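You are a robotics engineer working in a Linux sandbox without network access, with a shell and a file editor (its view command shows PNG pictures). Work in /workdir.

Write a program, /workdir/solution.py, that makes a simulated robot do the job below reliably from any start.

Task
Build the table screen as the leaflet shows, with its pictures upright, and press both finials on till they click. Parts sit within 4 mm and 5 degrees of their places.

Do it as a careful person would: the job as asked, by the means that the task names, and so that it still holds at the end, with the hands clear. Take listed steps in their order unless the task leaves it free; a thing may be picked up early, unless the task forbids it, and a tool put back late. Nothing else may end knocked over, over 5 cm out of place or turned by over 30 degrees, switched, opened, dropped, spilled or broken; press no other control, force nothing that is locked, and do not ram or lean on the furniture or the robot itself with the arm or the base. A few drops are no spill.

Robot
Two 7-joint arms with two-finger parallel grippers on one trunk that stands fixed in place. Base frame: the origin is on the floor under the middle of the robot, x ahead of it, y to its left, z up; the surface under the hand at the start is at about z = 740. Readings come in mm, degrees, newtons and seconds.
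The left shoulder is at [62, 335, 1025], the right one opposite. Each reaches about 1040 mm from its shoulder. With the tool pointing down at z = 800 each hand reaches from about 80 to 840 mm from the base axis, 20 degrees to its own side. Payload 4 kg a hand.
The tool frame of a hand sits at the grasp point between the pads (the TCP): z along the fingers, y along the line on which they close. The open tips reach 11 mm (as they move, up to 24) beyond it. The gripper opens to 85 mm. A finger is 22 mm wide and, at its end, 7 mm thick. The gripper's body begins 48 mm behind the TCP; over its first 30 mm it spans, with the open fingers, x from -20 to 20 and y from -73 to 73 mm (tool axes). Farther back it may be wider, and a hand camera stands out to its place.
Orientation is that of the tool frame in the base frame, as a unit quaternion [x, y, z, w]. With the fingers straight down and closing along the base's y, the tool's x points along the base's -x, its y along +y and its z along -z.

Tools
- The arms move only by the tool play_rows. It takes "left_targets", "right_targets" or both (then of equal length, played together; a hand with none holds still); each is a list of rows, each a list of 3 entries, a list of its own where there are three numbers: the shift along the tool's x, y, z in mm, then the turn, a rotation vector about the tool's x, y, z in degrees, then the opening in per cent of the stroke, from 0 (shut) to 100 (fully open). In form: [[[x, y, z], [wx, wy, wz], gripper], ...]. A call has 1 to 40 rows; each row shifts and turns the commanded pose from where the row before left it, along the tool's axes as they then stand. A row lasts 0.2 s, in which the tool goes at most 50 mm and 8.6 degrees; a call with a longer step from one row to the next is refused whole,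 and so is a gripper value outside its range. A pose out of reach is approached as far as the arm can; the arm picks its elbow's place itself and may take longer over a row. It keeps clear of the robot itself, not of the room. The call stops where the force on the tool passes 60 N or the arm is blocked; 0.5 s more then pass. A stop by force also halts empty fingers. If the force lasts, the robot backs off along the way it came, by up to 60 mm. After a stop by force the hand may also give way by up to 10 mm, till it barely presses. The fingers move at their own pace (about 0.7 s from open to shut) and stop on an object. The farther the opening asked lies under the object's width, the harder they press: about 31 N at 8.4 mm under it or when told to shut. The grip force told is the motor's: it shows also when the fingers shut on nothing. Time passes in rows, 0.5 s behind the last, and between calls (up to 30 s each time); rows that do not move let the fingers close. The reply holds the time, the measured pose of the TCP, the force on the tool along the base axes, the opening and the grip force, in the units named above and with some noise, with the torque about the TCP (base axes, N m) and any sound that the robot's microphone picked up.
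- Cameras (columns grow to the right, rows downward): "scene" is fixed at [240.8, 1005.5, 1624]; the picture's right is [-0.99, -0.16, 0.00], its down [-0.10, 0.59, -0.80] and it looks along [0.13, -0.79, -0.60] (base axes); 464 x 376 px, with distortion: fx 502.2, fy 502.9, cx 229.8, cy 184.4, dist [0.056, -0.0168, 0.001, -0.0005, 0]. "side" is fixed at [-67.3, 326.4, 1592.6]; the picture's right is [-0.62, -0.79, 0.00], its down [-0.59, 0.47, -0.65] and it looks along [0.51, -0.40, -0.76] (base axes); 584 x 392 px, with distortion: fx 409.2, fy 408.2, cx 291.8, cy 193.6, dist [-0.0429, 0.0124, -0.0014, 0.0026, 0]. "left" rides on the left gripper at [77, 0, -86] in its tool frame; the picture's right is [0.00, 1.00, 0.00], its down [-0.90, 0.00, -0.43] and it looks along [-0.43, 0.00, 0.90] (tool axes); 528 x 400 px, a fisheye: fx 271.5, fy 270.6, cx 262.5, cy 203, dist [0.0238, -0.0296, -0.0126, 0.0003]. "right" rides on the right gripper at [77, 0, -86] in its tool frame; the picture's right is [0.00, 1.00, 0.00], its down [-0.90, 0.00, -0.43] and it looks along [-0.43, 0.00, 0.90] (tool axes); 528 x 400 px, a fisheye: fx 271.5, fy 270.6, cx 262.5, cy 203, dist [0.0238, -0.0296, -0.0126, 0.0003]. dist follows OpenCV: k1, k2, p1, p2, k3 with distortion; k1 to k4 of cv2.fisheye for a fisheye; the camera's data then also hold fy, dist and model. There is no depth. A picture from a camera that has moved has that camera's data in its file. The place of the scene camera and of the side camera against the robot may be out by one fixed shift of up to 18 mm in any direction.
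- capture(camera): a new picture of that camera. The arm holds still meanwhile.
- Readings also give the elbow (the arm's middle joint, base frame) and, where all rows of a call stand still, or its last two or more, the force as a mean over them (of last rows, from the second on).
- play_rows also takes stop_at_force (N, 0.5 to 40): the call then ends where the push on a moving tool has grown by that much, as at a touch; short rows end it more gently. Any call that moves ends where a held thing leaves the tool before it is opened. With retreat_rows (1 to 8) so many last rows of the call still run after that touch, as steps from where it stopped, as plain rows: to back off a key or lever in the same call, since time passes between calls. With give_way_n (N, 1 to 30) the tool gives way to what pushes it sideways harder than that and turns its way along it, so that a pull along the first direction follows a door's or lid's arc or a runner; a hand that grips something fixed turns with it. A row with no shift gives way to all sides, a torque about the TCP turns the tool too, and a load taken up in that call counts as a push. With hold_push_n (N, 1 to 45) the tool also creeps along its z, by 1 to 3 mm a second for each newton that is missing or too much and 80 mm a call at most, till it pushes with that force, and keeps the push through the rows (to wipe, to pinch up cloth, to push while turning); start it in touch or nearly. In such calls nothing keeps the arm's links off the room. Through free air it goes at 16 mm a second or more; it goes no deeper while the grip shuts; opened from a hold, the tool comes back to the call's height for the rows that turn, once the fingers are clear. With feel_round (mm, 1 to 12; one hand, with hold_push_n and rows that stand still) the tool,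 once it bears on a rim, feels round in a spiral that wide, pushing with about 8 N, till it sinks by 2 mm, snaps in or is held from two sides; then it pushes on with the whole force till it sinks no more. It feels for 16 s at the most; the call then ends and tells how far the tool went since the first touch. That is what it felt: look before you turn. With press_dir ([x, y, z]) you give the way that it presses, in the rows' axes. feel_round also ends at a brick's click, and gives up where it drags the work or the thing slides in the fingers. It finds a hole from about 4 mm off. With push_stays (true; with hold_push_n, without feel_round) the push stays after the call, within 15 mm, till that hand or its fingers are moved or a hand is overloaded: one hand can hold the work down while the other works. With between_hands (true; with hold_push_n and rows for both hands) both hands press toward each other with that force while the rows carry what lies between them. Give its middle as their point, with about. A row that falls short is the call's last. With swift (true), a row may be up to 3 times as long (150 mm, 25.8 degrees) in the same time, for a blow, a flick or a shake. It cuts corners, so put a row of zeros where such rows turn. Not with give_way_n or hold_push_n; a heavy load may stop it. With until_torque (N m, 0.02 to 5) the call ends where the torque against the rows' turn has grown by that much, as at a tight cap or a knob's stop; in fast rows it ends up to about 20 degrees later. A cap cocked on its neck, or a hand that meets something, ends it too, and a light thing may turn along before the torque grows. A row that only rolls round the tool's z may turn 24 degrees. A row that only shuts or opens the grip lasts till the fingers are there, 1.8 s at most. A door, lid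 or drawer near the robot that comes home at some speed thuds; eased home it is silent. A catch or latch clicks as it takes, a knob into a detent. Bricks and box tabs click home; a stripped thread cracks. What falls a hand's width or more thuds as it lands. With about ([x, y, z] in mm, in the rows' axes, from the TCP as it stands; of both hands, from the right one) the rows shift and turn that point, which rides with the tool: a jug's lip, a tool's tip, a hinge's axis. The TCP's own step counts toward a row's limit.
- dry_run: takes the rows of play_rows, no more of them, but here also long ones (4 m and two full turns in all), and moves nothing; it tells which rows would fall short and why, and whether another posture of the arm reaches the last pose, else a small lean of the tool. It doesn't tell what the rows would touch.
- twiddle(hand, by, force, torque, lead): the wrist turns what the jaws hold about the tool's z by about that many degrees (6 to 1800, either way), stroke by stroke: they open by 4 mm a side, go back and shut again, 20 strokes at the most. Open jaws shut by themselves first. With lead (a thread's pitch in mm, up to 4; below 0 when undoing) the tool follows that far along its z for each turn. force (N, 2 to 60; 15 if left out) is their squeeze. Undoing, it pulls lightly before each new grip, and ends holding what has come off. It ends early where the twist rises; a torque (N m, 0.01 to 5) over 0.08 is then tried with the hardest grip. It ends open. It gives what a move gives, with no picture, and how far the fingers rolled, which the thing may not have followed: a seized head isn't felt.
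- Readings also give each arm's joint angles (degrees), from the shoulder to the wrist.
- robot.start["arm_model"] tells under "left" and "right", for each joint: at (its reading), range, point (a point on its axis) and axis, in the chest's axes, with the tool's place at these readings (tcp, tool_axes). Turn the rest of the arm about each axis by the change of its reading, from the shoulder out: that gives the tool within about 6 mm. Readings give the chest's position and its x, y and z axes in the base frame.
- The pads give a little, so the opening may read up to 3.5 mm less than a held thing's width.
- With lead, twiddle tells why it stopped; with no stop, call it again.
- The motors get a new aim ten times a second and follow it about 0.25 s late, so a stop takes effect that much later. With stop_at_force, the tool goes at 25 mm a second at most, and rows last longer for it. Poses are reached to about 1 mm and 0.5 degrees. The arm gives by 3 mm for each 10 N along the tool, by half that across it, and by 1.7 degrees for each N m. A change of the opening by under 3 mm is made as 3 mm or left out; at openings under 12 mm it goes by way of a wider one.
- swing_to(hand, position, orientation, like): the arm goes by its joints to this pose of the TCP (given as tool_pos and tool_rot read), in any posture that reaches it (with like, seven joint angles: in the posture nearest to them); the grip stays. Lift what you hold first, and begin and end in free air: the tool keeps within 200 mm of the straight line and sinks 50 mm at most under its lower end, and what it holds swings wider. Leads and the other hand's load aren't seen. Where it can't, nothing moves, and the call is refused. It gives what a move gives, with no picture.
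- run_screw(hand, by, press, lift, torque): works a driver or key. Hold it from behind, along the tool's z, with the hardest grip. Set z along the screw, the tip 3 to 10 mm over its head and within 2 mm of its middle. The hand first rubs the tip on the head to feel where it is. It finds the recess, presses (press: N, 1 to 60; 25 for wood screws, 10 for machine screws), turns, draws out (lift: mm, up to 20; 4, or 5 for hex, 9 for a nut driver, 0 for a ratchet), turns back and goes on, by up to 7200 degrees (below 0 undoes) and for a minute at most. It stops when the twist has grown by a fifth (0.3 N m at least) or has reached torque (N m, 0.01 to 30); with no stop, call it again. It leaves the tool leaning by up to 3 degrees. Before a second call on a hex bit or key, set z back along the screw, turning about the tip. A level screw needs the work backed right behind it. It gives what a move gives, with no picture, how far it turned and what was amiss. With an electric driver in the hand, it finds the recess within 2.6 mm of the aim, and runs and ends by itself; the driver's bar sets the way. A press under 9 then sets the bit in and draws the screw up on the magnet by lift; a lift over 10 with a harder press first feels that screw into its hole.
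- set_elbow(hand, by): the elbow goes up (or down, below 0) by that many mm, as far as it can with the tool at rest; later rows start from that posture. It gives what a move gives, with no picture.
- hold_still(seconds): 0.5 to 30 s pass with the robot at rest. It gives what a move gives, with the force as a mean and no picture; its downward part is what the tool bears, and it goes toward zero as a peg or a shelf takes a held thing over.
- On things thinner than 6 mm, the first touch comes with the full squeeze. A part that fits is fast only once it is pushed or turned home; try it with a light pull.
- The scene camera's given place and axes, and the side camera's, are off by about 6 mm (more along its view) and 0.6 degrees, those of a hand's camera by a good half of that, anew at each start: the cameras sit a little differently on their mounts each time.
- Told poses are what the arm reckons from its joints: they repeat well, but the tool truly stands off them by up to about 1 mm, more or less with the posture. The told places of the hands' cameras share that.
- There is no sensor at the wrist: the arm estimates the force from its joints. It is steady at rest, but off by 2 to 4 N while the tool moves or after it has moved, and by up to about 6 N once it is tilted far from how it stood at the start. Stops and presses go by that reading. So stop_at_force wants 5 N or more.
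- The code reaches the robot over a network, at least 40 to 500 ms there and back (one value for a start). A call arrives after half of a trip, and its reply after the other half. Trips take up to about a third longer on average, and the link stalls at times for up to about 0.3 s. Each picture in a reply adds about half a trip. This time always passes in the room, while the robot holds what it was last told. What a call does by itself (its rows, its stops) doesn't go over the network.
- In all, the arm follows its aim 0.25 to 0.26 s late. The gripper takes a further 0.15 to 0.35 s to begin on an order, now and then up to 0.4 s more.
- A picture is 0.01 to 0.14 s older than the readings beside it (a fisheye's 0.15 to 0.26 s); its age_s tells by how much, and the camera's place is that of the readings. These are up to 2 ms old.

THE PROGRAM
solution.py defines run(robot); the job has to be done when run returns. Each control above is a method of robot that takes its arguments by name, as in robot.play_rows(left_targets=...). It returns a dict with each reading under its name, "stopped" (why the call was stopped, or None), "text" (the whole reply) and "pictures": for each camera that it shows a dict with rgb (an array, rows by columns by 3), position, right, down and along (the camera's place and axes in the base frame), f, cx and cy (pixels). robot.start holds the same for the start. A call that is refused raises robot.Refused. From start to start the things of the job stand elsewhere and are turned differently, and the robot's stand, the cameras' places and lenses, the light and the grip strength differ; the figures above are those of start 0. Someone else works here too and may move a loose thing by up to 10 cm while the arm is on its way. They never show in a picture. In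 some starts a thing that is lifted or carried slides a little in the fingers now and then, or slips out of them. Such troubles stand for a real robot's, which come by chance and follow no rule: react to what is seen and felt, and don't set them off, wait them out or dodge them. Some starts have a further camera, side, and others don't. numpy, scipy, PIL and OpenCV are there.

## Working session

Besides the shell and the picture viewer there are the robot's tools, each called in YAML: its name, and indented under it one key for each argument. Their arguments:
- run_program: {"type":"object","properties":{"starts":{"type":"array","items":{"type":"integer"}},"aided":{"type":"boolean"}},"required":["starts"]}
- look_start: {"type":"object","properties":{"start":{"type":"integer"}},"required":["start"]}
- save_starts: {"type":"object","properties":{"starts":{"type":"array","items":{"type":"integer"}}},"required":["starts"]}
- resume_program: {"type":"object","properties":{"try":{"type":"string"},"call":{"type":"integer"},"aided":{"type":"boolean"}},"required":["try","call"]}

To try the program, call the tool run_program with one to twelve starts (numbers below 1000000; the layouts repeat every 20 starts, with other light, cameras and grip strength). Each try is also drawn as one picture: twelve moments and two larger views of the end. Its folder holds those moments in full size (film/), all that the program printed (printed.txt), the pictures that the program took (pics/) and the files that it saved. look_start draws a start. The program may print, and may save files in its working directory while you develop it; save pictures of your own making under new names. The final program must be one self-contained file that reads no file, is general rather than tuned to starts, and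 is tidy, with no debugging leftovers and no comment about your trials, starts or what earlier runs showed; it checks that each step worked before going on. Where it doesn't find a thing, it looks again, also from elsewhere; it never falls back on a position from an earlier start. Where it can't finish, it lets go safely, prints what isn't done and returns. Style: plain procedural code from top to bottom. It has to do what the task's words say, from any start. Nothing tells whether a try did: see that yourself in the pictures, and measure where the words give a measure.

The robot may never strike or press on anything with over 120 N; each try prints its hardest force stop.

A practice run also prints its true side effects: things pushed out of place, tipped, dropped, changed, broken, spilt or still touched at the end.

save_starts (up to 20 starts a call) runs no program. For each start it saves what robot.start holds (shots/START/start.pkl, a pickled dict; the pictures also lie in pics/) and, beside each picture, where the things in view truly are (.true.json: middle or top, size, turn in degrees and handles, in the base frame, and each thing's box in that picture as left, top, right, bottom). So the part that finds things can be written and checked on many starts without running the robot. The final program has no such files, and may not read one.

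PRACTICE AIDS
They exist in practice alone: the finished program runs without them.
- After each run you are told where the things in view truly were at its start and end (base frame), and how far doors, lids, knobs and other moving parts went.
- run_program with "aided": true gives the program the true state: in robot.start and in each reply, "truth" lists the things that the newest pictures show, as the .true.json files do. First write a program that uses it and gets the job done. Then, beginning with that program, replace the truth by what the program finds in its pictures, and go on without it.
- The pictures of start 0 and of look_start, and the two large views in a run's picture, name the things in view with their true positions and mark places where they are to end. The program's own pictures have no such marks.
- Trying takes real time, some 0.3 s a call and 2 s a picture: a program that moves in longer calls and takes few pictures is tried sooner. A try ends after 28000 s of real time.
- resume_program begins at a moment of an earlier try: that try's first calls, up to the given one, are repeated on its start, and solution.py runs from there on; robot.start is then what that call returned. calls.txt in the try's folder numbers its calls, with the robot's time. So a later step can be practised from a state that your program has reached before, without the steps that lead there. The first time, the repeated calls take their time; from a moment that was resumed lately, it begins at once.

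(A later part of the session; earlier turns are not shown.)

```bash
cd /workdir; tools/n.sh 027_start144 44 57 200; python3 tools/calls.py runs/027_start144 355 366 250; cat > /tmp/q.py <<'E'
import sys; sys.path.insert(0,'/workdir/tools')
from dbg import *
m=module(); R=Run(m,'027_start144')
for i in range(358,375):
    n,k,o=R.L[i]
    if n=='swing_to': print(i,np.round(k['position']),np.round(k['like']), o if not isinstance(o,dict) else (o['right_joint angles'],o['right_elbow']))
sn=[s for s in R.S if s[0]=='hand_over'][-1]
for s in R.S:
    if s[0]=='hand_over': print(s[1])
sn=[s for s in R.S if s[0]=='hand_over' and s[1]<373][-1]
R.restore(sn)
print(m.of_kind('wall')[0]['pose'][:3,3])
q=np.array(R.L[373][2]['right_joint angles'])
for l in m.limbs('right',q): print(l['kind'],l['pose'][:3,3], m.carry(l['pose'],np.array([0,0,330.])), [(o['kind'],round(m.clearance(l,[o]))) for o in m.scene if m.clearance(l,[o])<45])
print(m.forward('right',q)[1])
E
python3 /tmp/q.py
```

```text
[289 t701] REFUSED swing_to it found no way there; nothing moved
[290 t701] REFUSED swing_to it found no way there; nothing moved
[291 t701] REFUSED swing_to it found no way there; nothing moved
[307 t730] grip l brace 10.1 cost 0.0
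[310 t736] HAND OVER True
[318 t759] meas l brace 1.0 0.74 d [-1.6 -0.9  1.9 -0.   0.7 -0. ] E[-1.3  0.1  1.3] y-0.1 t0.8/1 | base E[-1.5  0.7  0.7] y0.6 t0.0/0
[323 t765] meas l brace 1.0 0.71 d [-0.1 -0.2  0.8 -0.  -0.6 -0. ] E[-1.   0.4  0.8] y-0.3 t0.5/0 | base E[-1.7  0.8  1.2] y0.7 t0.0/0
[328 t769] meas l brace 1.0 0.69 d [ 0.1  0.2 -0.2  0.  -0.5  0. ] E[-1.2  0.5  1. ] y-0.2 t0.7/1 | base E[-1.4  0.6  1.1] y0.7 t0.0/0
[335 t779] seat l brace 0.0 0.79 d [-0.3  0.4 -0.5 -0.   0.2 -0.1] E[-1.2  0.8 -0. ] y-0.4 t0.0/0 | base E[-1.4 -0.1  0.9] y-0.4 t0.0/0
[347 t798] around - brace 0.0 0.71 d [ 0.2 -1.   0.6 -0.9 -0.1  1.4] E[-0.3 -0.5  1. ] y46.5 t90.9/90 
[351 t812] close r brace [1.35 0.09] 0.64 d [-0.8  0.  -1.1  0.   0.1  0. ] E[-0.7  0.8  1. ] y46.4 t90.9/90 
[355 t819] grip r brace 44.8 cost 3.0
[359 t828] REFUSED swing_to it found no way there; nothing moved
[360 t828] REFUSED swing_to it found no way there; nothing moved
355 play_ r 818.7 1r [0 0 0] [0 0 0] g0  -> [ 680.9 -350.9  764.7] F [-0.8  0.3  0.1] w 44.8 40.8 q [ -2  59   1  64  -1  58 -34] 
356 play_ r 821.7 12r [ -0.8   0.  -55. ] [0. 0. 0.] g0 {'stop_at_force': 20} -> [ 681.  -350.7  820. ] F [-0.5  0.4 -1.9] w 44.8 40.5 q [ -2  54   1  62  -2  64 -34] 
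357 play_ r 824.2 8r [  -3.1    0.  -210. ] [0. 0. 0.] g0  -> [ 680.8 -350.5 1029.6] F [-0.2  0.9 -0.8] w 44.8 40.5 q [ -2  48   2  36  -2  96 -34] 
358 swing r 828.5 [  6.9  35.7   0.5  66.7  62.5  29.5 -66.1] -> [ 871.9 -371.9 1172.3] F [ 0.4  0.8 -2.4] w 44.8 40.5 q [  6  36  -1  66  62  30 -66] 
359 swing_to ('refused', 'it found no way there; nothing moved')
360 swing_to ('refused', 'it found no way there; nothing moved')
361 swing_to ('refused', 'it found no way there; nothing moved')
362 swing_to ('refused', 'it found no way there; nothing moved')
363 swing_to ('refused', 'it found no way there; nothing moved')
364 swing_to ('refused', 'it found no way there; nothing moved')
365 swing l 835.8 [-22.2  11.8   0.   83.1   0.   85.  102.3] -> [ 430.6  479.3 1099.5] F [ 0.6 -2.7  1.2] w 22.1 0.0 q [-23  12  -1  83   0  85 102] 
366 swing_to ('refused', 'it found no way there; nothing moved')
358 [ 872. -372. 1172.] [  7.  36.   0.  67.  63.  29. -66.] ([6.1, 36.0, -0.8, 66.0, 62.5, 30.2, -65.7], [305.7, -309.0, 1365.1])
359 [ 596.  -22. 1030.] [ 16.  24.   0.  96. 126. -37. -98.] ('refused', 'it found no way there; nothing moved')
360 [ 831. -157. 1160.] [ 11.  30.   0.  82.  94.  -4. -82.] ('refused', 'it found no way there; nothing moved')
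361 [596. -22. 992.] [  -1.   29.  -25.   99.  138.  -25. -103.] ('refused', 'it found no way there; nothing moved')
362 [ 834. -173. 1123.] [  2.  33. -13.  83. 100.   3. -84.] ('refused', 'it found no way there; nothing moved')
363 [ 596.  -22. 1027.] [ 33.  25.  25.  97. 114. -46. -90.] ('refused', 'it found no way there; nothing moved')
364 [ 832. -149. 1154.] [ 20.  30.  12.  82.  88.  -8. -78.] ('refused', 'it found no way there; nothing moved')
365 [ 431.  480. 1100.] [-22.  12.   0.  83.   0.  85. 102.] ([6.1, 36.0, -0.8, 66.0, 62.5, 30.2, -65.6], [305.7, -309.0, 1365.1])
366 [596. -22. 992.] [ 16.  27.   0. 100. 119. -34. -89.] ('refused', 'it found no way there; nothing moved')
367 [ 831. -167. 1126.] [ 11.  31.  -0.  83.  91.  -2. -77.] ('refused', 'it found no way there; nothing moved')
368 [596. -22. 992.] [  -1.   29.  -25.   99.  138.  -25. -103.] ('refused', 'it found no way there; nothing moved')
369 [ 834. -173. 1123.] [  2.  33. -13.  83. 100.   3. -84.] ('refused', 'it found no way there; nothing moved')
370 [ 596.  -22. 1027.] [ 33.  25.  25.  97. 114. -46. -90.] ('refused', 'it found no way there; nothing moved')
371 [ 832. -149. 1154.] [ 20.  30.  12.  82.  88.  -8. -78.] ('refused', 'it found no way there; nothing moved')
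373 [ 432. -481. 1240.] [-22.  15.   0.  53.   0. 112. 102.] ([-33.7, 25.0, -14.2, 52.0, -11.4, 78.1, 40.4], [203.7, -432.9, 1407.1])
374 [596. -22. 887.] [ 16.  37.   0. 106. -88.  29. 122.] ([14.9, 37.4, -0.7, 106.0, -87.1, 29.3, 121.9], [307.9, -268.9, 1359.2])
99
286
356
373
520
[   0. -600.  740.]
upper arm [  57.02 -334.52 1024.8 ] [ 172.11 -411.36 1324.38] []
forearm [ 203.75 -432.49 1406.77] [ 503.06 -547.25 1485.16] [('wall', 7)]
[[  60.03 -330.08  896.4 ]
 [  57.02 -334.52 1024.8 ]
 [ 127.54 -389.19 1215.52]
 [ 203.75 -432.49 1406.77]
 [ 393.53 -503.13 1456.46]
 [ 488.91 -541.83 1481.46]
 [ 572.71 -522.6  1337.71]]
```

View /workdir/runs/027_start144/film.png

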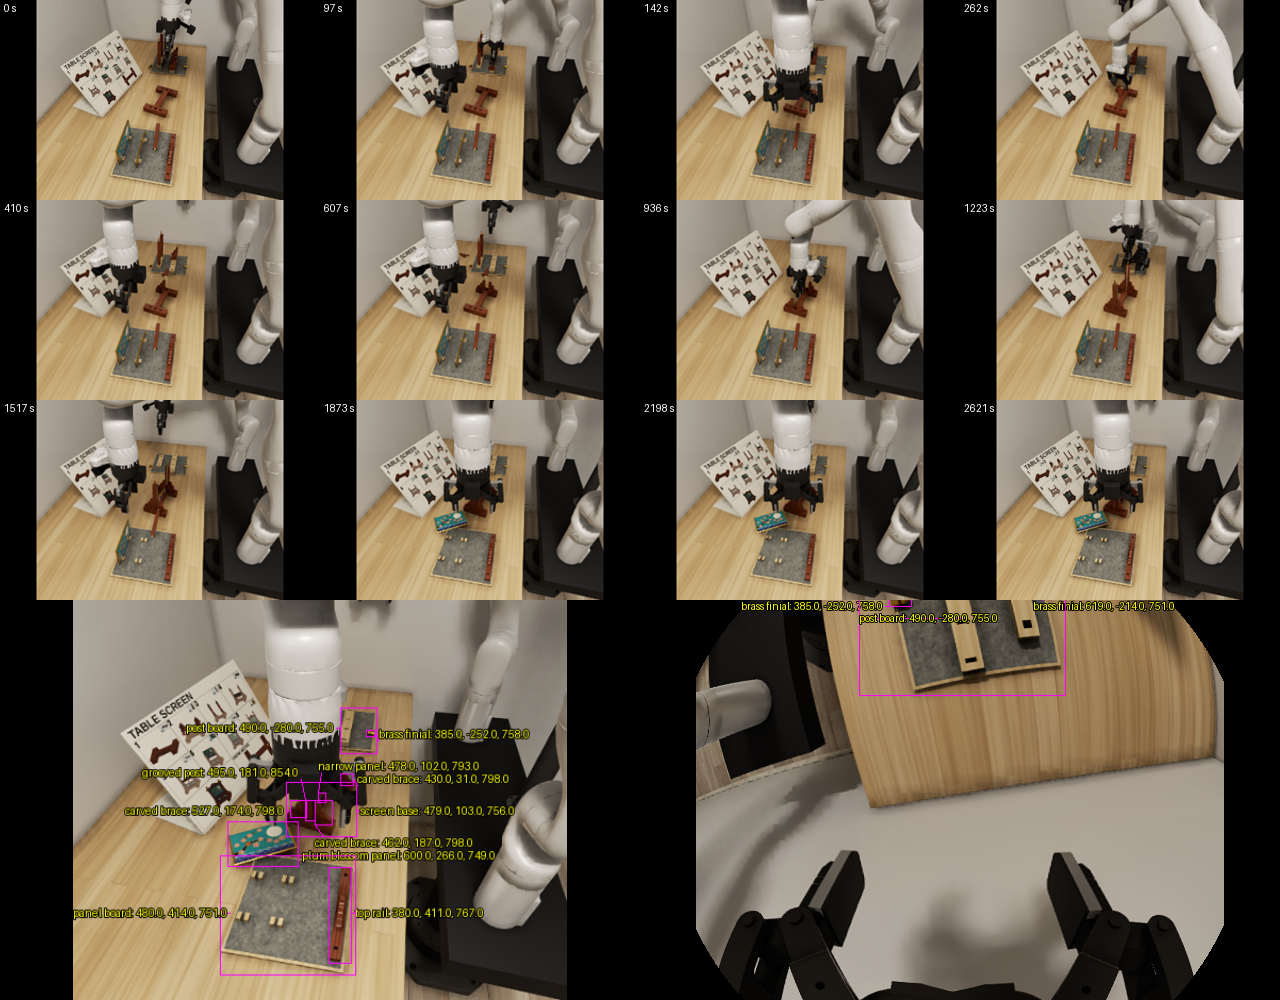

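```bash
cd /workdir; cat > /tmp/q.py <<'E'
import sys,glob,pickle; import numpy as np
np.set_printoptions(precision=1,suppress=True,linewidth=200)
rows=[]
for d in sorted(glob.glob('/workdir/runs/02[3-7]*')):
    try: L=pickle.load(open(d+'/log.pkl','rb'))
    except Exception: continue
    last=L[0][2]; lastn=None
    for i,(n,k,o) in enumerate(L[1:],1):
        if not isinstance(o,dict): lastn='ref'; continue
        if n=='swing_to':
            h=k['hand']; q0=np.array(last[h+'_joint angles']); q1=np.array(o[h+'_joint angles']); like=np.array(k['like'])
            direct = lastn=='play_rows' and (h+'_targets') in lastk and np.abs(np.array([r[0] for r in lastk[h+'_targets']])).sum()>0
            rows.append((d[-12:],i,h,o['time_s']-last['time_s'],np.abs(like-q0).max(),np.linalg.norm(np.array(k['position'])-last[h+'_tool_pos']),np.abs(q1-like).max(),direct,np.abs(like-q0)))
        if 'left_tool_pos' in o: last=o
        lastn,lastk=n,k
print(len(rows),sum(r[7] for r in rows))
print('end posture off',np.percentile([r[6] for r in rows],[50,90,99,99.9,100]))
for r in rows:
    if r[6]>10: print(r)
import matplotlib; 
E
python3 /tmp/q.py 2>&1 | tail -20; cat >> /tmp/q.py <<'E'
E
sed -i '/import matplotlib/d' /tmp/q.py; cat >> /tmp/q.py <<'E'
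D=[r for r in rows if r[7]]
t=np.array([r[3] for r in D]); q=np.array([r[4] for r in D]); x=np.array([r[5] for r in D])
from PIL import Image,ImageDraw
im=Image.new('RGB',(900,600),'white'); dr=ImageDraw.Draw(im)
for a,b,c in zip(q,t,x): dr.ellipse([a*3-2,600-b*40-2,a*3+2,600-b*40+2],fill=(int(min(255,c/2)),0,255-int(min(255,c/2))))
im.save('/workdir/v/a.png'); pickle.dump(D,open('/tmp/D.pkl','wb'))
E
python3 /tmp/q.py >/dev/null
```

```text
('/024_start70', 978, 'left', 3.599999999999909, np.float64(177.51959826878047), np.float64(371.68899898515355), np.float64(144.81959826878045), np.True_, array([ 31.3,  35.2,   2.6,  61.5,   0.1,  26.3, 177.5]))
('/024_start70', 1132, 'left', 7.700000000000273, np.float64(135.22253592613367), np.float64(239.48812062288675), np.float64(15.800104986118995), np.True_, array([ 83.3,  35.8,   5.1,  31.9,  32.1, 135.2,  45.6]))
('/024_start73', 457, 'left', 4.600000000000023, np.float64(69.33343131152114), np.float64(405.397434421256), np.float64(13.430630898139242), np.False_, array([57.1, 13. ,  0.9, 40.5, 15.3, 69.3, 57.4]))
('/024_start78', 514, 'left', 3.2000000000000455, np.float64(47.1050091538371), np.float64(153.77014193567004), np.float64(10.2), False, array([21.9, 13.6,  1.2,  9.1, 39.3, 34.1, 47.1]))
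('/025_start85', 589, 'left', 4.599999999999909, np.float64(154.37107595898203), np.float64(373.40360457321526), np.float64(92.97107595898201), np.True_, array([ 53.6,   8.2,   2.1,  12.9,  13.9,   1.2, 154.4]))
('/025_start87', 379, 'left', 2.699999999999932, np.float64(85.31011030547879), np.float64(373.15679144408307), np.float64(54.51011030547879), np.True_, array([49.1,  0.5,  1.1,  0.8,  4.1,  9.7, 85.3]))
('027_start141', 902, 'left', 7.099999999999909, np.float64(77.28472787339935), np.float64(475.1055642806594), np.float64(13.6), False, array([77.3, 12.3,  2.7, 36.4, 17.7, 47.8, 41.6]))
('027_start143', 361, 'left', 2.3999999999999773, np.float64(211.83389058312903), np.float64(397.2706924829712), np.float64(204.83389058312903), np.True_, array([ 63.6,   0.3,   2.7,   0.8,  14.4,   2.3, 211.8]))
('027_start144', 44, 'left', 2.200000000000003, np.float64(74.84560942394678), np.float64(445.2318238652778), np.float64(55.045609423946786), False, array([ 0.4, 11.7,  1. , 22. , 49.5, 74.8, 13.9]))
('027_start144', 373, 'right', 5.300000000000068, np.float64(153.6468637354391), np.float64(454.2032438009185), np.float64(61.84686373543909), np.True_, array([ 25.4,  20.2,   7.2,   3. ,  54.3,  74.1, 153.6]))
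('027_start146', 481, 'left', 5.5, np.float64(60.768122594102294), np.float64(411.4459503000296), np.float64(11.8), False, array([60.8, 21.2,  2. , 38.1,  0.7, 16.8, 51.3]))
('027_start146', 569, 'right', 1.5, np.float64(36.15), np.float64(321.8512837749669), np.float64(34.05), np.True_, array([ 2.3, 23.5, 36.1,  0.1, 12.4, 18.6, 29.4]))
('027_start148', 114, 'right', 1.2999999999999545, np.float64(56.4878263044138), np.float64(318.7205529546699), np.float64(55.68782630441382), False, array([27.7, 26.2,  0.5, 13.7,  0.5, 40.2, 56.5]))
('027_start151', 459, 'right', 16.40000000000009, np.float64(261.11954785549557), np.float64(471.3572581588737), np.float64(12.9), False, array([ 67.6,  11.3,   0.7,  49.4,  12.9,  65.8, 261.1]))
('027_start151', 889, 'left', 7.099999999999909, np.float64(119.80294292541375), np.float64(329.8164312781935), np.float64(12.0), False, array([ 47.8,  21.2,   1.3,  44.2,  36.9,  60.5, 119.8]))
Traceback (most recent call last):
  File "/tmp/q.py", line 20, in <module>
    import matplotlib;
    ^^^^^^^^^^^^^^^^^
ModuleNotFoundError: No module named 'matplotlib'
```

View /workdir/v/a.png

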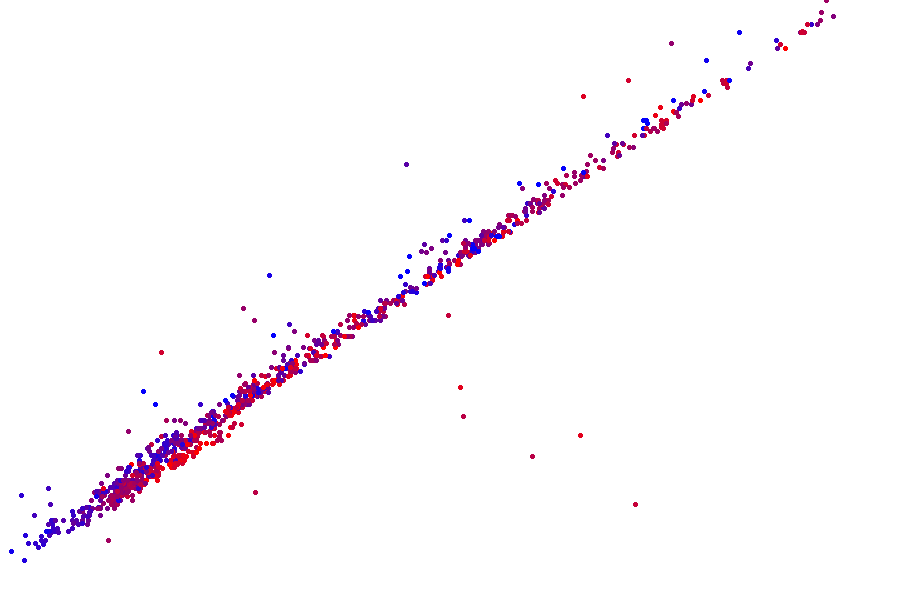

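```bash
cd /workdir; cat > /tmp/q2.py <<'E'
import sys; sys.path.insert(0,'/workdir/tools')
from dbg import *
np.set_printoptions(precision=0,suppress=True,linewidth=200)
m=module(); D=pickle.load(open('/tmp/D.pkl','rb'))
t=np.array([r[3] for r in D]); q=np.array([r[4] for r in D])
res=t-(0.75+q*0.0505)
print(len(D),np.percentile(res,[5,50,95]))
for r,e in zip(D,res):
    if e>1.2 or e<-1.2:
        d=glob.glob('/workdir/runs/'+r[0].strip('/'))[0]; L=pickle.load(open(d+'/log.pkl','rb')); m.set_up_arms(L[0][2]); h=r[2]
        q0=np.array(L[r[1]-1][2][h+'_joint angles']); k=L[r[1]][1]; like=np.array(k['like']); q1=np.array(L[r[1]][2][h+'_joint angles'])
        P=np.array([m.forward(h,j)[0][:3,3] for j in m.joint_path(q0,like)]); S=np.linspace(P[0],P[-1],20)
        aside=np.linalg.norm(P[:,None]-S,axis=2).min(1).max(); sink=S[:,2].min()-P[:,2].min()
        o=m.OTHER[h]; qo=np.array(L[r[1]-1][2][o+'_joint angles']); oth=m.limbs(o,qo)+[m.hand_at(m.forward(o,qo)[0],85)]
        cl=min(min(m.distance_between(a,b,200) for a in m.limbs(h,j)+[m.hand_at(m.forward(h,j)[0],85)] for b in oth) for j in m.joint_path(q0,like))
        f=(q1-q0)@(like-q0)/((like-q0)@(like-q0))
        print(r[0],r[1],h[0],f'e {e:.1f} aside {aside:.0f} sink {sink:.0f} other {cl:.0f}',q0,like,'off',q1-(q0+f*(like-q0)), (L[r[1]][2]['stopped'] or '')[:30])
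E
python3 /tmp/q2.py
```

```text
1054 [-0.  0.  1.]
/023_start44 492 r e 20.8 aside 3 sink 0 other 112 [ 10.  48.  -3.  75.   3.  57. 158.] [21. 49.  0. 75.  0. 56. 60.] off [ 0.  0.  1. -0. -1.  0.  0.] 
/023_start47 345 l e 2.7 aside 59 sink 0 other 128 [ 15.  32. -13. 109.  11.  40. 156.] [-22.  12.   0.  83.  -0.  85. 102.] off [ 2. -0.  2. -0. -0.  0. -0.] 
/023_start52 642 r e 1.9 aside 2 sink 0 other 200 [ -17.   27.   -1.  121.    0.   32. -143.] [-24.  30.   0. 119.   0.  31. 136.] off [-2.  0. -2. -0.  2. -0. -0.] 
/023_start52 646 r e 1.3 aside 0 sink 0 other 200 [-26.  27.  -2. 118.   1.  35. 135.] [ -25.   28.    0.  117.    0.   34. -155.] off [ 2. -0.  2.  0. -2. -0.  0.] 
/024_start64 477 r e 30.0 aside 3 sink 0 other 128 [ 12.  48.   0.  74.  -0.  57. -20.] [  21.   49.    0.   75.   -0.   56. -120.] off [ 2. -0.  3. -0. -2.  0.  0.] 
/024_start64 481 r e 1.5 aside 0 sink 0 other 128 [  22.   48.    2.   74.   -2.   58. -119.] [ 22.  49.   0.  73.  -0.  58. -67.] off [ 0.  0.  0. -0.  0.  0. -0.] 
/024_start69 438 r e 1.5 aside 2 sink 0 other 200 [-18.  25.  -1. 128.   1.  37.   1.] [-18.  28.   0. 122.  -0.  30.   4.] off [-1.  0. -1. -0.  1. -0. -1.] 
/024_start70 321 l e -6.4 aside 67 sink 0 other 57 [  26.    6.   30.  102.    3.   78. -135.] [44. 33.  0. 62. -7. 80. 58.] off [ 1. -1. -4.  2.  4. -3.  0.] stopped (left hand): the held 
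/024_start70 978 l e -6.1 aside 55 sink 0 other 51 [  16.    2.    3.  119.   -0.   58. -124.] [48. 38.  0. 58.  0. 85. 54.] off [-0.  0. -0. -0. -0.  0. -0.] stopped (left hand): the held 
/024_start70 1076 r e 1.3 aside 40 sink 0 other 45 [  52.   17.  -27.  124.   97.   74. -138.] [ 55.  19. -25. 126.  54.  32. -96.] off [-0.  0. -1.  0.  0. -0. -0.] 
/024_start73 429 r e 1.2 aside 6 sink 0 other 40 [ 22.  27.  -4. 124.  -7.  37. 150.] [ 36.  34.   0. 110.   0.  37. 133.] off [ 0.  0.  1. -0. -0.  0.  0.] 
/024_start74 480 r e 1.2 aside 0 sink 0 other 87 [ 22.  62.  71.  83. 121. -77. -36.] [ 23.  65.  75.  84. 117. -79.  55.] off [-1. -2. -3. -0.  3.  2.  0.] 
/025_start84 742 r e 2.0 aside 0 sink 0 other 131 [  23.   48.    3.   74.   -2.   58. -114.] [ 22.  49.   0.  73.  -0.  58. -67.] off [-0.  0. -0. -1.  0.  0. -0.] 
/025_start85 417 l e 2.4 aside 51 sink 24 other 115 [  5.  29.  -5.  64. -45.  90.  86.] [ -6.  23. -15.  98.  14.   9.  28.] off [ 1. -0.  1.  1. -1. -1.  1.] 
/025_start85 589 l e -3.9 aside 38 sink 2 other 200 [-14.  20.  -2.  79.  -7.  82.  99.] [ 40.  29.   0.  66.   7.  81. -56.] off [-0. -4.  0.  6. -3. -8. -1.] stopped (left hand): the held 
/025_start87 379 l e -2.4 aside 38 sink 1 other 200 [ -8.  22.  -1.  76.  -7.  84. 108.] [41. 22.  0. 76. -3. 74. 23.] off [-1.  0. -2.  0.  0. -0. -0.] stopped (left hand): the held 
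/025_start92 268 r e 2.0 aside 31 sink 8 other 200 [ 3. 23. -1. 81.  1. 73. -5.] [ 24.   5.   0. 124. -66.  27. -89.] off [-1. -0. -2.  0.  0. -0. -1.] 
027_start140 324 l e 3.3 aside 93 sink 9 other 39 [ 13.  35.  -5. 108. -88.  26.  32.] [ 19.  29. -25.  99.  15.  54. 167.] off [ 1. -0.  1. -0. -0.  0.  0.] 
027_start141 492 l e 1.7 aside 50 sink 0 other 40 [  23.   25.    3.   72.  -16.   78. -107.] [-22.  12.   0.  83.   0.  85. 102.] off [-2. -0. -2.  0.  0. -0. -0.] 
027_start141 1397 l e 2.0 aside 50 sink 0 other 52 [ 17.  29.   1.  90. -28.  58. -92.] [-22.  12.   0.  83.   0.  85. 102.] off [-1. -0. -1.  0. -0.  0. -0.] 
027_start143 261 r e 1.8 aside 26 sink 0 other 200 [   9.   26.    1.  120.   -1.   33. -106.] [ 10.  35.   0.  99. -58.  55. 118.] off [-2.  0. -3. -0.  1. -1.  0.] 
027_start143 361 l e -9.0 aside 45 sink 2 other 179 [-13.  22.  -3.  77.  -7.  82.  99.] [  51.   22.    0.   76.    7.   85. -113.] off [ 0. -1.  0.  1. -1. -1. -0.] stopped (left hand): the held 
027_start144 123 r e 2.8 aside 146 sink 6 other 200 [ 15.  29.  -7. 117.  90. -22.  34.] [ 39.  39.   0.  77.   0.  64. -51.] off [-0.  0. -0. -1.  0.  0.  0.] 
027_start144 373 r e -3.2 aside 112 sink 29 other 200 [  3.  35.  -7.  56.  54.  38. -51.] [-22.  15.   0.  53.   0. 112. 102.] off [-20.   3. -12.  -2. -30.  -8.  -9.] stopped (right hand): the arm 
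027_start147 236 r e 1.3 aside 24 sink 8 other 200 [17. 52. -1. 67.  1. 61. 23.] [ 11.  66.   0.  46. -42.  87. 119.] off [-1.  0. -3. -0.  2. -0.  1.] 
027_start150 561 r e -1.2 aside 29 sink 0 other 31 [-22.  14.   0.  60.   0. 107. 102.] [127. -22.  25. 104.  51.  97.  91.] off [-0. -0. -2.  1.  0. -2.  2.] 
```

```bash
cd /workdir; cat > /tmp/q3.py <<'E'
import sys; sys.path.insert(0,'/workdir/tools')
from dbg import *
np.set_printoptions(precision=0,suppress=True,linewidth=200)
m=module(); acc=[]
for d in sorted(glob.glob('/workdir/runs/02[3-7]*')):
    try: L=pickle.load(open(d+'/log.pkl','rb'))
    except Exception: continue
    m.set_up_arms(L[0][2]); last=L[0][2]; shown=0; prev=-5
    for i,(n,k,o) in enumerate(L[1:],1):
        if n=='swing_to':
            h=k['hand']; q0=np.array(last[h+'_joint angles']); like=np.array(k['like'])
            P=np.array([m.forward(h,j)[0][:3,3] for j in m.joint_path(q0,like)]); S=np.linspace(P[0],P[-1],20)
            aside=np.linalg.norm(P[:,None]-S,axis=2).min(1).max(); sink=S[:,2].min()-P[:,2].min()
            if not isinstance(o,dict):
                if i>prev+1: print(d[-12:],i,h[0],f'aside {aside:.0f} sink {sink:.0f} w {last[h+"_gripper_width"]:.0f}',q0,like,np.round(last[h+'_tool_pos']),np.round(k['position']),o[1][:25])
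                prev=i
            else: acc.append((aside,sink,q0[5]*like[5]<0,last[h+"_grip_force"]>5))
        if isinstance(o,dict) and 'left_tool_pos' in o: last=o
a=np.array(acc,float); print(len(a),'aside>100',(a[:,0]>100).sum(),'>120',(a[:,0]>120).sum(),'sink>20',(a[:,1]>20).sum(),'cross',a[:,2].sum(),'cross held',(a[:,2]*a[:,3]).sum())
E
python3 /tmp/q3.py
```

```text
/023_start45 642 r aside 29 sink 0 w 18 [ 18.  42.  34.  92. -55.  91. -18.] [  4.  44.   0.  89. -71. 109. 136.] [ 477. -151.  927.] [ 427.  -28. 1111.] it found no way there; no
/024_start65 635 r aside 33 sink 0 w 18 [ 16.  48.  35.  76. -60.  94. -24.] [  4.  56.   0.  70. -83.  99. 126.] [ 564. -146.  939.] [ 584.   11. 1077.] it found no way there; no
/024_start69 562 r aside 88 sink 1 w 18 [ -0.  34.   1.  67.  -1.  79. -19.] [ 13.  46. -37.  55. -61. -12. -86.] [ 601. -336. 1000.] [ 849.  106. 1274.] it found no way there; no
/024_start69 564 r aside 17 sink 0 w 18 [  7.  40. -17.  61. -32.  34. -52.] [ 13.  46. -37.  55. -61. -12. -86.] [ 785.   14. 1126.] [ 849.  106. 1274.] it found no way there; no
/024_start69 567 r aside 82 sink 0 w 18 [ 13.  47. -37.  55. -61. -12. -85.] [  27.   59.  -75.   42. -122. -103. -152.] [ 849.  106. 1274.] [ 493.  106. 1015.] it found no way there; no
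/024_start69 574 r aside 101 sink 0 w 18 [  30.   57.  -71.   34. -124. -108. -147.] [  4.  34. -36.  59. -62. -11. -23.] [ 493.  106. 1051.] [ 837.  -21. 1407.] it found no way there; no
/024_start69 578 r aside 19 sink 0 w 18 [ 17.  46. -54.  46. -92. -60. -85.] [  4.  34. -36.  59. -62. -11. -23.] [ 803.   24. 1245.] [ 837.  -21. 1407.] it found no way there; no
/024_start69 581 r aside 100 sink 0 w 18 [  5.  34. -34.  59. -63. -10. -23.] [-22.  12.   0.  83.   0.  85. 102.] [ 837.  -21. 1407.] [ 431. -481. 1100.] it found no way there; no
/024_start73 343 r aside 51 sink 0 w 85 [ -4.  25.   0. 113. 113. -76.  37.] [  10.   69.    0.  136.   66. -107.   23.] [ 429.  -78. 1037.] [416.   8. 921.] it found no way there; no
/024_start73 507 r aside 50 sink 0 w 18 [ 29.  22.   0. 100.  37.  14.  30.] [ 31.  20.   0. 127.  63. -56. -30.] [ 651.  -55. 1046.] [ 375.  129. 1078.] it found no way there; no
/024_start77 401 r aside 12 sink 11 w 22 [  2.   3.   0. 110. -48.  51.   8.] [ 48.  24.   0.  67.   0.  90. 126.] [ 481. -132. 1100.] [ 384.   30. 1099.] it found no way there; no
/024_start77 501 r aside 46 sink 28 w 18 [ 22.   9.   4.  98. -15.  76. -74.] [ 11.  30.   0. 118. -71.  84. 149.] [ 372. -149. 1043.] [ 310.   20. 1042.] it found no way there; no
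/024_start78 436 r aside 27 sink 7 w 18 [ 18.  54.  -1.  24.   2. 101. 131.] [ 10.  47.  -1.  67. -35. 101.  52.] [ 678. -132. 1031.] [461. -76. 978.] it found no way there; no
/025_start82 460 r aside 99 sink 5 w 20 [ 19.  36.  -2.  63.  49.  12. -37.] [ 13.  32.   0. 100.  92. -92. -48.] [ 872.  -74. 1233.] [ 417.   73. 1172.] it found no way there; no
/025_start85 753 l aside 91 sink 7 w 17 [ 32.  37.  87.  90. 142. -96. -15.] [ 34.  29.  37.  80.  78.  -6. -40.] [ 450.  424. 1041.] [ 840.  210. 1251.] it found no way there; no
/025_start85 755 l aside 10 sink 0 w 17 [ 31.  28.  54.  84. 114. -48. -32.] [ 34.  29.  37.  80.  78.  -6. -40.] [ 743.  285. 1125.] [ 840.  210. 1251.] it found no way there; no
/025_start85 758 l aside 55 sink 0 w 17 [ 36.  29.  39.  80.  75.  -7. -38.] [ 40.  29.   0.  70.   7.  77. -56.] [ 840.  209. 1251.] [ 495.    9. 1041.] it found no way there; no
/025_start85 983 r aside 35 sink 0 w 18 [ 17.  45.  32.  79. -59.  89. -26.] [  4.  53.   0.  69. -84.  99. 122.] [ 566. -134.  939.] [ 582.   14. 1112.] it found no way there; no
/025_start87 332 l aside 26 sink 19 w 20 [  0.  32.   1.  74. -48.  78. -79.] [ 39.  18.   0.  79.   0.  83. 114.] [ 594.  113. 1080.] [ 402.   51. 1080.] it found no way there; no
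/025_start88 253 l aside 26 sink 0 w 85 [-21.  12.   2.  84.  -0.  85. 103.] [ -52.   41.    0.  135.  -61.   66. -104.] [ 430.  480. 1100.] [360. 309. 891.] it found no way there; no
/025_start92 288 l aside 21 sink 19 w 20 [  13.   32.   -0.   77.  -42.   89. -155.] [41. 17.  0. 82.  0. 81. 79.] [ 454.   23. 1068.] [ 385.   44. 1067.] it found no way there; no
/025_start96 277 l aside 25 sink 17 w 10 [  9.  31.  -6. 116. -68.  43.  42.] [ 34.  35.   0.  85.   0.  60. 132.] [435.  20. 902.] [486.  41. 902.] it found no way there; no
027_start144 289 r aside 55 sink 0 w 45 [  27.   28.    2.   89.   67.   23. -103.] [ 17.  26.   0. 101. 119. -33. -90.] [ 752. -130. 1082.] [586. -17. 997.] it found no way there; no
027_start144 359 r aside 115 sink 0 w 45 [  6.  36.  -1.  66.  62.  30. -66.] [ 16.  24.   0.  96. 126. -37. -98.] [ 872. -372. 1172.] [ 596.  -22. 1030.] it found no way there; no
027_start144 366 r aside 100 sink 0 w 45 [  6.  36.  -1.  66.  62.  30. -66.] [ 16.  27.   0. 100. 119. -34. -89.] [ 872. -372. 1172.] [596. -22. 992.] it found no way there; no
027_start147 391 l aside 66 sink 0 w 45 [ 24.  27.   3.  82.  58.  27. -57.] [ 19.  15.   0. 110. 121. -32. -93.] [ 779.  171. 1142.] [ 514.   20. 1028.] it found no way there; no
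027_start150 517 l aside 141 sink 0 w 6 [  -1.    0.  -20.  112. -154.  -52.   32.] [ 34.  16.   2.  87. -80.  15.  45.] [ 457.  306. 1052.] [ 623. -114. 1276.] it found no way there; no
027_start150 519 l aside 35 sink 0 w 6 [  29.    8.    4.  100. -117.  -18.   39.] [ 34.  16.   2.  87. -80.  15.  45.] [ 660.  138. 1216.] [ 623. -114. 1276.] it found no way there; no
027_start150 525 l aside 76 sink 0 w 6 [  29.    8.    4.  100. -117.  -18.   38.] [ 36.  20.   2.  80. -62.  33.  48.] [ 660.  138. 1216.] [ 550. -190. 1238.] it found no way there; no
027_start150 554 l aside 2 sink 0 w 6 [ 15.   9.   1.  96. -89.   7.  -9.] [  3.  10.   2.  92. -58.  34. -60.] [ 698.  132. 1282.] [ 672.  166. 1238.] it found no way there; no
5891 aside>100 193 >120 99 sink>20 762 cross 151.0 cross held 28.0
```

```bash
cd /workdir; awk 'length>120{print FILENAME":"FNR": "$0}' src/*.py; cat src/[a-z]_*.py > /tmp/all.py; python3 -m pyflakes /tmp/all.py 2>&1 | head; python3 - <<'E'
import ast,re,collections
s=open('/tmp/all.py').read(); t=ast.parse(s)
names=collections.Counter(n.id for n in ast.walk(t) if isinstance(n,ast.Name) and isinstance(n.ctx,ast.Load))
for n in t.body:
    if isinstance(n,(ast.FunctionDef,ast.ClassDef)) and not names[n.name]: print('unused',n.name)
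    if isinstance(n,ast.Assign):
        for x in ast.walk(n):
            if isinstance(x,ast.Name) and isinstance(x.ctx,ast.Store) and not names[x.id]: print('unused',x.id)
for f in ast.walk(t):
    if isinstance(f,ast.FunctionDef):
        st={x.id for x in ast.walk(f) if isinstance(x,ast.Name) and isinstance(x.ctx,ast.Store)}|{a.arg for a in f.args.args}; ld={x.id for x in ast.walk(f) if isinstance(x,ast.Name) and isinstance(x.ctx,ast.Load)}
        if st-ld-{'_'}: print(f.name,st-ld-{'_'})
keys=collections.Counter(re.findall(r'"([a-z ]+)"',s)); print([k for k,v in keys.items() if v==1])
E
```

```text
src/b_vision.py:17:     return {"hand": hand, "told": told, "pose": told, "rgb": rgb, "light": 255 * (rgb / 255) ** 2.2, "looks": looks, "width": width,
src/b_vision.py:64:     distance, stuff, owner = (a.reshape(4, -1) for a in cast(eye, unit(rays + offsets * sideways).reshape(-1, 3), items))
src/d_finding.py:73:     distance, stuff, _ = (a.reshape(points.shape[:2]) for a in cast(eye, unit(points.reshape(-1, 3) - eye), [thing(kind, pose)]))
src/d_finding.py:101:         levels, half = np.round(points[:, 2] / (2.5 * cell)), int(np.linalg.norm(points[:, :2], axis=1).max() / cell) + 1
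src/d_finding.py:157:         turns = turns[:, None] @ Rotation.from_rotvec(1.5 * steps[..., 3:].reshape(-1, 3)).as_matrix().reshape(-1, 40, 3, 3)
src/d_finding.py:221:         share = fit(views, [item], scene + [view["gripper"] for view in views], [([item], *freedom)], ((8, 5, 3), (3, 2)))[0]
src/d_finding.py:238:     first, second = (sample(brightness, to_pixels(view, carry(arm["fingers"], edges["points"] + side * edges["sideways"])
src/d_finding.py:306:     share = best_of(views, item, [shift(z=up) @ place for up in range(0, 50, 7)], (place, [0.2, 0.2, 3, 0.05, 1.5, 0.1]))
src/d_finding.py:307:     step, least = step_between(place, item["pose"]), SURE_MATCH if item["kind"] in ("middle rail", "plum panel") else MATCH
src/e_grasping.py:26:     "finial": [((0, 0, z), Y, [X], 18, (7, 5), WIDE_LEANS) for z in (18, 15.5)] + [((0, 0, 12), Y, [-Z], 18, (9,), (0,))],
src/e_grasping.py:47:                 found.append({"cost": cost, "pose": pose, "width": width, "point": np.array(point, float), "rough": False})
src/e_grasping.py:117:             return (opening, effort) if effort < np.inf and all(open_above(one, opening, others) for one in above) else None
src/f_building.py:6: ARRIVAL = {"brace": 52, "post": 115, "narrow panel": 197, "middle rail": 157, "plum panel": 143, "top rail": 60, "finial": 42}
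src/f_building.py:7: MOUTH = {"brace": 13.7, "post": 19.7, "narrow panel": 160, "middle rail": 120, "plum panel": 106, "top rail": 22.5, "finial": 10.5}
src/f_building.py:124:     blockers = [one for one in things_about(item) if one["kind"] != "base"] + [hand_at(where(holder), arms[holder]["width"])]
src/f_building.py:227:     angle = np.degrees(np.arccos(min(1.0, item["pose"][2, 2]))) if item["kind"] == "finial" else gap(item["pose"], pose)[1]
src/f_building.py:336:     for z, y, x, yaw, lean in product((860, 950, 1060), (0, 130, -130, 250, -250), (520, 440, 600), (0, 30, -30), (0, 25)):
src/f_building.py:337:         pose = shift(x, y, z) @ turn(z=yaw) @ turn(y=-lean) @ frame((0, 0, 0), -Z, Y if giver == "right" else -Y) @ inverse(between)
src/f_building.py:338:         giving, taking = ([pose @ one @ shift(z=-back) for back in (0, 1.6 * STAND_OFF)] for one in (hold, grasp["pose"]))
src/f_building.py:339:         if clearance(dict(item, pose=pose), others) < 30 or min(clearance(hand_at(one, 50), others) for one in giving + taking) < 30:
src/f_building.py:342:         if joints is not None and strain(giver, giving, others) + strain(taker, taking[::-1], others + limbs(giver, joints)) < 5:
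python3.13: No module named pyflakes
['down', 'along', 'position', 'f', 'fy', 'cx', 'cy', 'dist', 'chest position', 'chest axes', 'tcp', 'at', 'axis', 'text', 'heard', 'snap', 'click', 'stable', 'reading', 'the base is not where it was', 'the base has been moved', 'the finial does not click', ' if missing else ']
```

```bash
cd /workdir; python3 - <<'EOF'
exec(open('/workdir/tools/ed.py').read())
sub(B,'''    return {"hand": hand, "told": told, "pose": told, "rgb": rgb, "light": 255 * (rgb / 255) ** 2.2, "looks": looks, "width": width,
            "gripper": {"kind": "hand", "shape": hand_shape(round(width)), "pose": tool},
''','''    return {"hand": hand, "told": told, "pose": told, "width": width, "gripper": hand_at(tool, width),
            "rgb": rgb, "light": 255 * (rgb / 255) ** 2.2, "looks": looks,
''')
sub(C,'''def hand_at(pose, width):
    return {"kind": "hand", "shape": hand_shape(round(width)), "pose": pose}


''','')
sub(A,'''def middle_of(item):''','''def hand_at(pose, width):
    return {"kind": "hand", "shape": hand_shape(round(width)), "pose": pose}


def middle_of(item):''')
sub(B,'''    distance, stuff, owner = (a.reshape(4, -1) for a in cast(eye, unit(rays + offsets * sideways).reshape(-1, 3), items))
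''','''    hits = cast(eye, unit(rays + offsets * sideways).reshape(-1, 3), items)
    distance, stuff, owner = (values.reshape(4, -1) for values in hits)
''')
sub(D,'''    distance, stuff, _ = (a.reshape(points.shape[:2]) for a in cast(eye, unit(points.reshape(-1, 3) - eye), [thing(kind, pose)]))
''','''    hits = cast(eye, unit(points.reshape(-1, 3) - eye), [thing(kind, pose)])
    distance, stuff, _ = (values.reshape(points.shape[:2]) for values in hits)
''')
sub(D,'''        levels, half = np.round(points[:, 2] / (2.5 * cell)), int(np.linalg.norm(points[:, :2], axis=1).max() / cell) + 1
''','''        levels = np.round(points[:, 2] / (2.5 * cell))
        half = int(np.linalg.norm(points[:, :2], axis=1).max() / cell) + 1
''')
sub(D,'''        turns = turns[:, None] @ Rotation.from_rotvec(1.5 * steps[..., 3:].reshape(-1, 3)).as_matrix().reshape(-1, 40, 3, 3)
''','''        twists = Rotation.from_rotvec(1.5 * steps[..., 3:].reshape(-1, 3)).as_matrix()
        turns = turns[:, None] @ twists.reshape(-1, 40, 3, 3)
''')
sub(D,'''    results, middle = [], shift(*item["shape"]["middle"])
    for pose in guesses:
        item["pose"] = pose
        share = fit(views, [item], scene + [view["gripper"] for view in views], [([item], *freedom)], ((8, 5, 3), (3, 2)))[0]
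''','''    results, middle = [], shift(*item["shape"]["middle"])
    for pose in guesses:
        item["pose"] = pose
        share = fit(views, [item], scene + grippers(views), [([item], *freedom)], ((8, 5, 3), (3, 2)))[0]
''')
sub(D,'''def best_of(views''','''def grippers(views):
    return [view["gripper"] for view in views]


def best_of(views''')
sub(F,'''scene + [view["gripper"] for view in views], freedoms''','''scene + grippers(views), freedoms''')
sub(F,'''            if fit(views, [item], scene + [view["gripper"] for view in views], [
                    ([item], where(giver) @ PADS, [3, 1.2, 3, 3, 5, 3]), (views[1:], None, BETWEEN_CAMERAS)])[0] < 0.3:
''','''            freedoms = [([item], where(giver) @ PADS, [3, 1.2, 3, 3, 5, 3]), (views[1:], None, BETWEEN_CAMERAS)]
            if fit(views, [item], scene + grippers(views), freedoms)[0] < 0.3:
''')
sub(D,'''    first, second = (sample(brightness, to_pixels(view, carry(arm["fingers"], edges["points"] + side * edges["sideways"])
                                                  - shifts[:, None])) for side in (-0.7, 0.7))
''','''    flanks = (carry(arm["fingers"], edges["points"] + side * edges["sideways"]) for side in (-0.7, 0.7))
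    first, second = (sample(brightness, to_pixels(view, flank - shifts[:, None])) for flank in flanks)
''')
sub(D,'''    share = best_of(views, item, [shift(z=up) @ place for up in range(0, 50, 7)], (place, [0.2, 0.2, 3, 0.05, 1.5, 0.1]))
    step, least = step_between(place, item["pose"]), SURE_MATCH if item["kind"] in ("middle rail", "plum panel") else MATCH
''','''    guesses = [shift(z=up) @ place for up in range(0, 50, 7)]
    share = best_of(views, item, guesses, (place, [0.2, 0.2, 3, 0.05, 1.5, 0.1]))
    step = step_between(place, item["pose"])
    least = SURE_MATCH if item["kind"] in ("middle rail", "plum panel") else MATCH
''')
sub(E,'''for z in (18, 15.5)] + [((0, 0, 12)''','''for z in (18, 15.5)]
    + [((0, 0, 12)''')
sub(E,'''                found.append({"cost": cost, "pose": pose, "width": width, "point": np.array(point, float), "rough": False})
''','''                found.append({"cost": cost, "pose": pose, "width": width, "point": np.array(point), "rough": False})
''')
sub(E,'''            return (opening, effort) if effort < np.inf and all(open_above(one, opening, others) for one in above) else None
''','''            free = effort < np.inf and all(open_above(one, opening, others) for one in above)
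            return (opening, effort) if free else None
''')
sub(F,'''"plum panel": 143, "top rail": 60, "finial": 42}''','''"plum panel": 143,
           "top rail": 60, "finial": 42}''')
sub(F,'''"plum panel": 106, "top rail": 22.5, "finial": 10.5}''','''"plum panel": 106,
         "top rail": 22.5, "finial": 10.5}''')
sub(F,'''    blockers = [one for one in things_about(item) if one["kind"] != "base"] + [hand_at(where(holder), arms[holder]["width"])]
''','''    blockers = things_about(item, the_base()) + [hand_at(where(holder), arms[holder]["width"])]
''')
sub(F,'''    angle = np.degrees(np.arccos(min(1.0, item["pose"][2, 2]))) if item["kind"] == "finial" else gap(item["pose"], pose)[1]
    return np.linalg.norm(offset[:2]), offset[2], angle
''','''    tilt = np.degrees(np.arccos(min(1.0, item["pose"][2, 2])))
    return np.linalg.norm(offset[:2]), offset[2], tilt if item["kind"] == "finial" else gap(item["pose"], pose)[1]
''')
cut(F,'''    for z, y, x, yaw, lean in product((860''','''def hand_over(''','''    attitude = frame((0, 0, 0), -Z, -SIDE[giver] * Y) @ inverse(between)
    spots = product((860, 950, 1060), (0, 130, -130, 250, -250), (520, 440, 600))
    for (z, y, x), yaw, lean in product(spots, (0, 30, -30), (0, 25)):
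        pose = shift(x, y, z) @ turn(z=yaw) @ turn(y=-lean) @ attitude
        giving, taking = ([pose @ one @ shift(z=-back) for back in (0, FAR_OFF)] for one in (hold, grasp["pose"]))
        bodies = [dict(item, pose=pose)] + [hand_at(one, 50) for one in giving + taking]
        joints = next(postures(giver, giving, others), None)
        if joints is None or any(clearance(body, others) < 30 for body in bodies):
            continue
        if strain(giver, giving, others) + strain(taker, taking[::-1], others + limbs(giver, joints)) < 5:
            yield pose


''')
s=open(F).read().replace('-1.6 * STAND_OFF','-FAR_OFF'); open(F,'w').write(s)
sub(E,'''STAND_OFF = 65.0
''','''STAND_OFF = 65.0
FAR_OFF = 104.0
''')
s=open(F).read()
a=s.index('def watch(robot'); b=s.index('def fit_frame')
s=s[:a]+s[a:b].replace('holder','carrier')+s[b:]; open(F,'w').write(s)
sub(C,'''        view["reading"] = arm["pose"]
''','')
sub(C,'''            pose = tool_at(x, SIDE[hand] * y, z, SIDE[hand] * yaw)
''','''            pose = tool_at(x, off_the_wall(SIDE[hand] * y, 200), z, SIDE[hand] * yaw)
''')
sub(C,'''def park(robot''','''def off_the_wall(y, room):
    return max(y, of_kind("wall")[0]["pose"][1, 3] + room)


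def park(robot''')
sub(D,'''def of_kind(kind):
    return [item for item in scene if item["kind"] == kind]


''','')
sub(C,'''def things_about(''','''def of_kind(kind):
    return [item for item in scene if item["kind"] == kind]


def things_about(''')
sub(D,'''    wall, views = of_kind("wall")[0], []
    for hand in HANDS:''','''    for hand in HANDS:''')
sub(D,'''    unseen = thing("unseen things", shift(z=TABLE))
''','''    unseen, views = thing("unseen things", shift(z=TABLE)), []
''')
sub(D,'''y = max(side * y, wall["pose"][1, 3] + 170)''','''y = off_the_wall(side * y, 170)''')
EOF
cat tools/ed.py; sed -n '/^def meeting_poses/,/^def fit_part/p' src/f_building.py; awk 'length>120{print FILENAME":"FNR": "$0}' src/*.py; grep -n "reading" tools/*.py | cut -c1-100; cat tools/mockall.sh
```

```text
def sub(p,a,b):
    s=open(p).read(); assert s.count(a)==1,(p,a,s.count(a)); open(p,'w').write(s.replace(a,b))
def cut(p,a,b,new):
    s=open(p).read(); i=s.index(a); j=s.index(b,i) if b else len(s); open(p,'w').write(s[:i]+new+s[j:])
A,B,C,D,E,F=['/workdir/src/'+n for n in('a_shapes.py','b_vision.py','c_motion.py','d_finding.py','e_grasping.py','f_building.py')]
def meeting_poses(giver, item, grasp):
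    """Poses of a held part at which both hands can hold it, leaning in from their own sides."""
    taker, hold, others = OTHER[giver], inverse(arms[giver]["grip"]), things_about(item)
    own, new = hold[:3, 2], grasp["pose"][:3, 2]
    between = frame((hold[:3, 3] + grasp["pose"][:3, 3]) / 2, own + new + 0.01 * hold[:3, 0], own - new)
    attitude = frame((0, 0, 0), -Z, -SIDE[giver] * Y) @ inverse(between)
    spots = product((860, 950, 1060), (0, 130, -130, 250, -250), (520, 440, 600))
    for (z, y, x), yaw, lean in product(spots, (0, 30, -30), (0, 25)):
        pose = shift(x, y, z) @ turn(z=yaw) @ turn(y=-lean) @ attitude
        giving, taking = ([pose @ one @ shift(z=-back) for back in (0, FAR_OFF)] for one in (hold, grasp["pose"]))
        bodies = [dict(item, pose=pose)] + [hand_at(one, 50) for one in giving + taking]
        joints = next(postures(giver, giving, others), None)
        if joints is None or any(clearance(body, others) < 30 for body in bodies):
            continue
        if strain(giver, giving, others) + strain(taker, taking[::-1], others + limbs(giver, joints)) < 5:
            yield pose


def hand_over(robot, giver, item, seat):
    """Passes the part to the other hand in a grasp that is good for seating it. Tells whether there was one."""
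    taker = OTHER[giver]
    for grasp in islice(takeovers(giver, item, seat, present_grasp(giver)), 6):
        pose = next(meeting_poses(giver, item, grasp), None)
        if pose is None:
            continue
        giving = way_in(pose @ inverse(arms[giver]["grip"]))[::4]
        reach(robot, giver, giving[0], giving[1:])
        set_opening(robot, taker, grasp["width"] + 12)
        taking = item["pose"] @ grasp["pose"]
        if not travel(robot, taker, taking @ shift(z=-FAR_OFF), [taking]):
            park(robot, taker)
            if not travel(robot, taker, taking @ shift(z=-FAR_OFF), [taking]):
                raise Trouble(f"the {taker} hand cannot get at the {item['kind']}")
        for back in (STAND_OFF, STAND_OFF - 20):
            go(robot, taker, item["pose"] @ grasp["pose"] @ shift(z=-back), 10, stop_at_force=10)
            views = look(robot, taker, giver)
            freedoms = [([item], where(giver) @ PADS, [3, 1.2, 3, 3, 5, 3]), (views[1:], None, BETWEEN_CAMERAS)]
            if fit(views, [item], scene + grippers(views), freedoms)[0] < 0.3:
                raise Trouble(f"the {item['kind']} cannot be made out in the hand")
            arms[giver]["grip"] = inverse(where(giver)) @ item["pose"]
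        close_on(robot, taker, item, grasp, item["pose"] @ grasp["pose"])
        let_go(robot, giver)
        go(robot, giver, aimed(giver) @ shift(z=-50), 15)
        return True
    return False


def fit_part(robot, kind, seat):
tools/calib.py:11:        elif 'left_tool_pos' in o: m.take_readings(o)
tools/dbg.py:41:        a=m.arms[h]; v=m.make_view(st['pictures'][h],h,a['pose'],a['width']); v['rea
tools/dbg.py:47:            a=m.arms[h]; v=m.make_view(p,h,a['pose'],a['width']); v['reading']=a['po
tools/dbg.py:48:        elif 'left_tool_pos' in o: m.take_readings(o)
tools/rec.py:75:            _restore(_pk.loads(_b64.b64decode(_RESUME))); take_readings(r.start)
tools/t20.py:14:        m.take_readings(o)
#!/bin/bash
cd /workdir; export OMP_NUM_THREADS=1 OPENBLAS_NUM_THREADS=1
echo ${@:-$(seq 0 19)} | tr ' ' '\n' | xargs -P 2 -n 1 python3 tools/mock.py 2>&1
```

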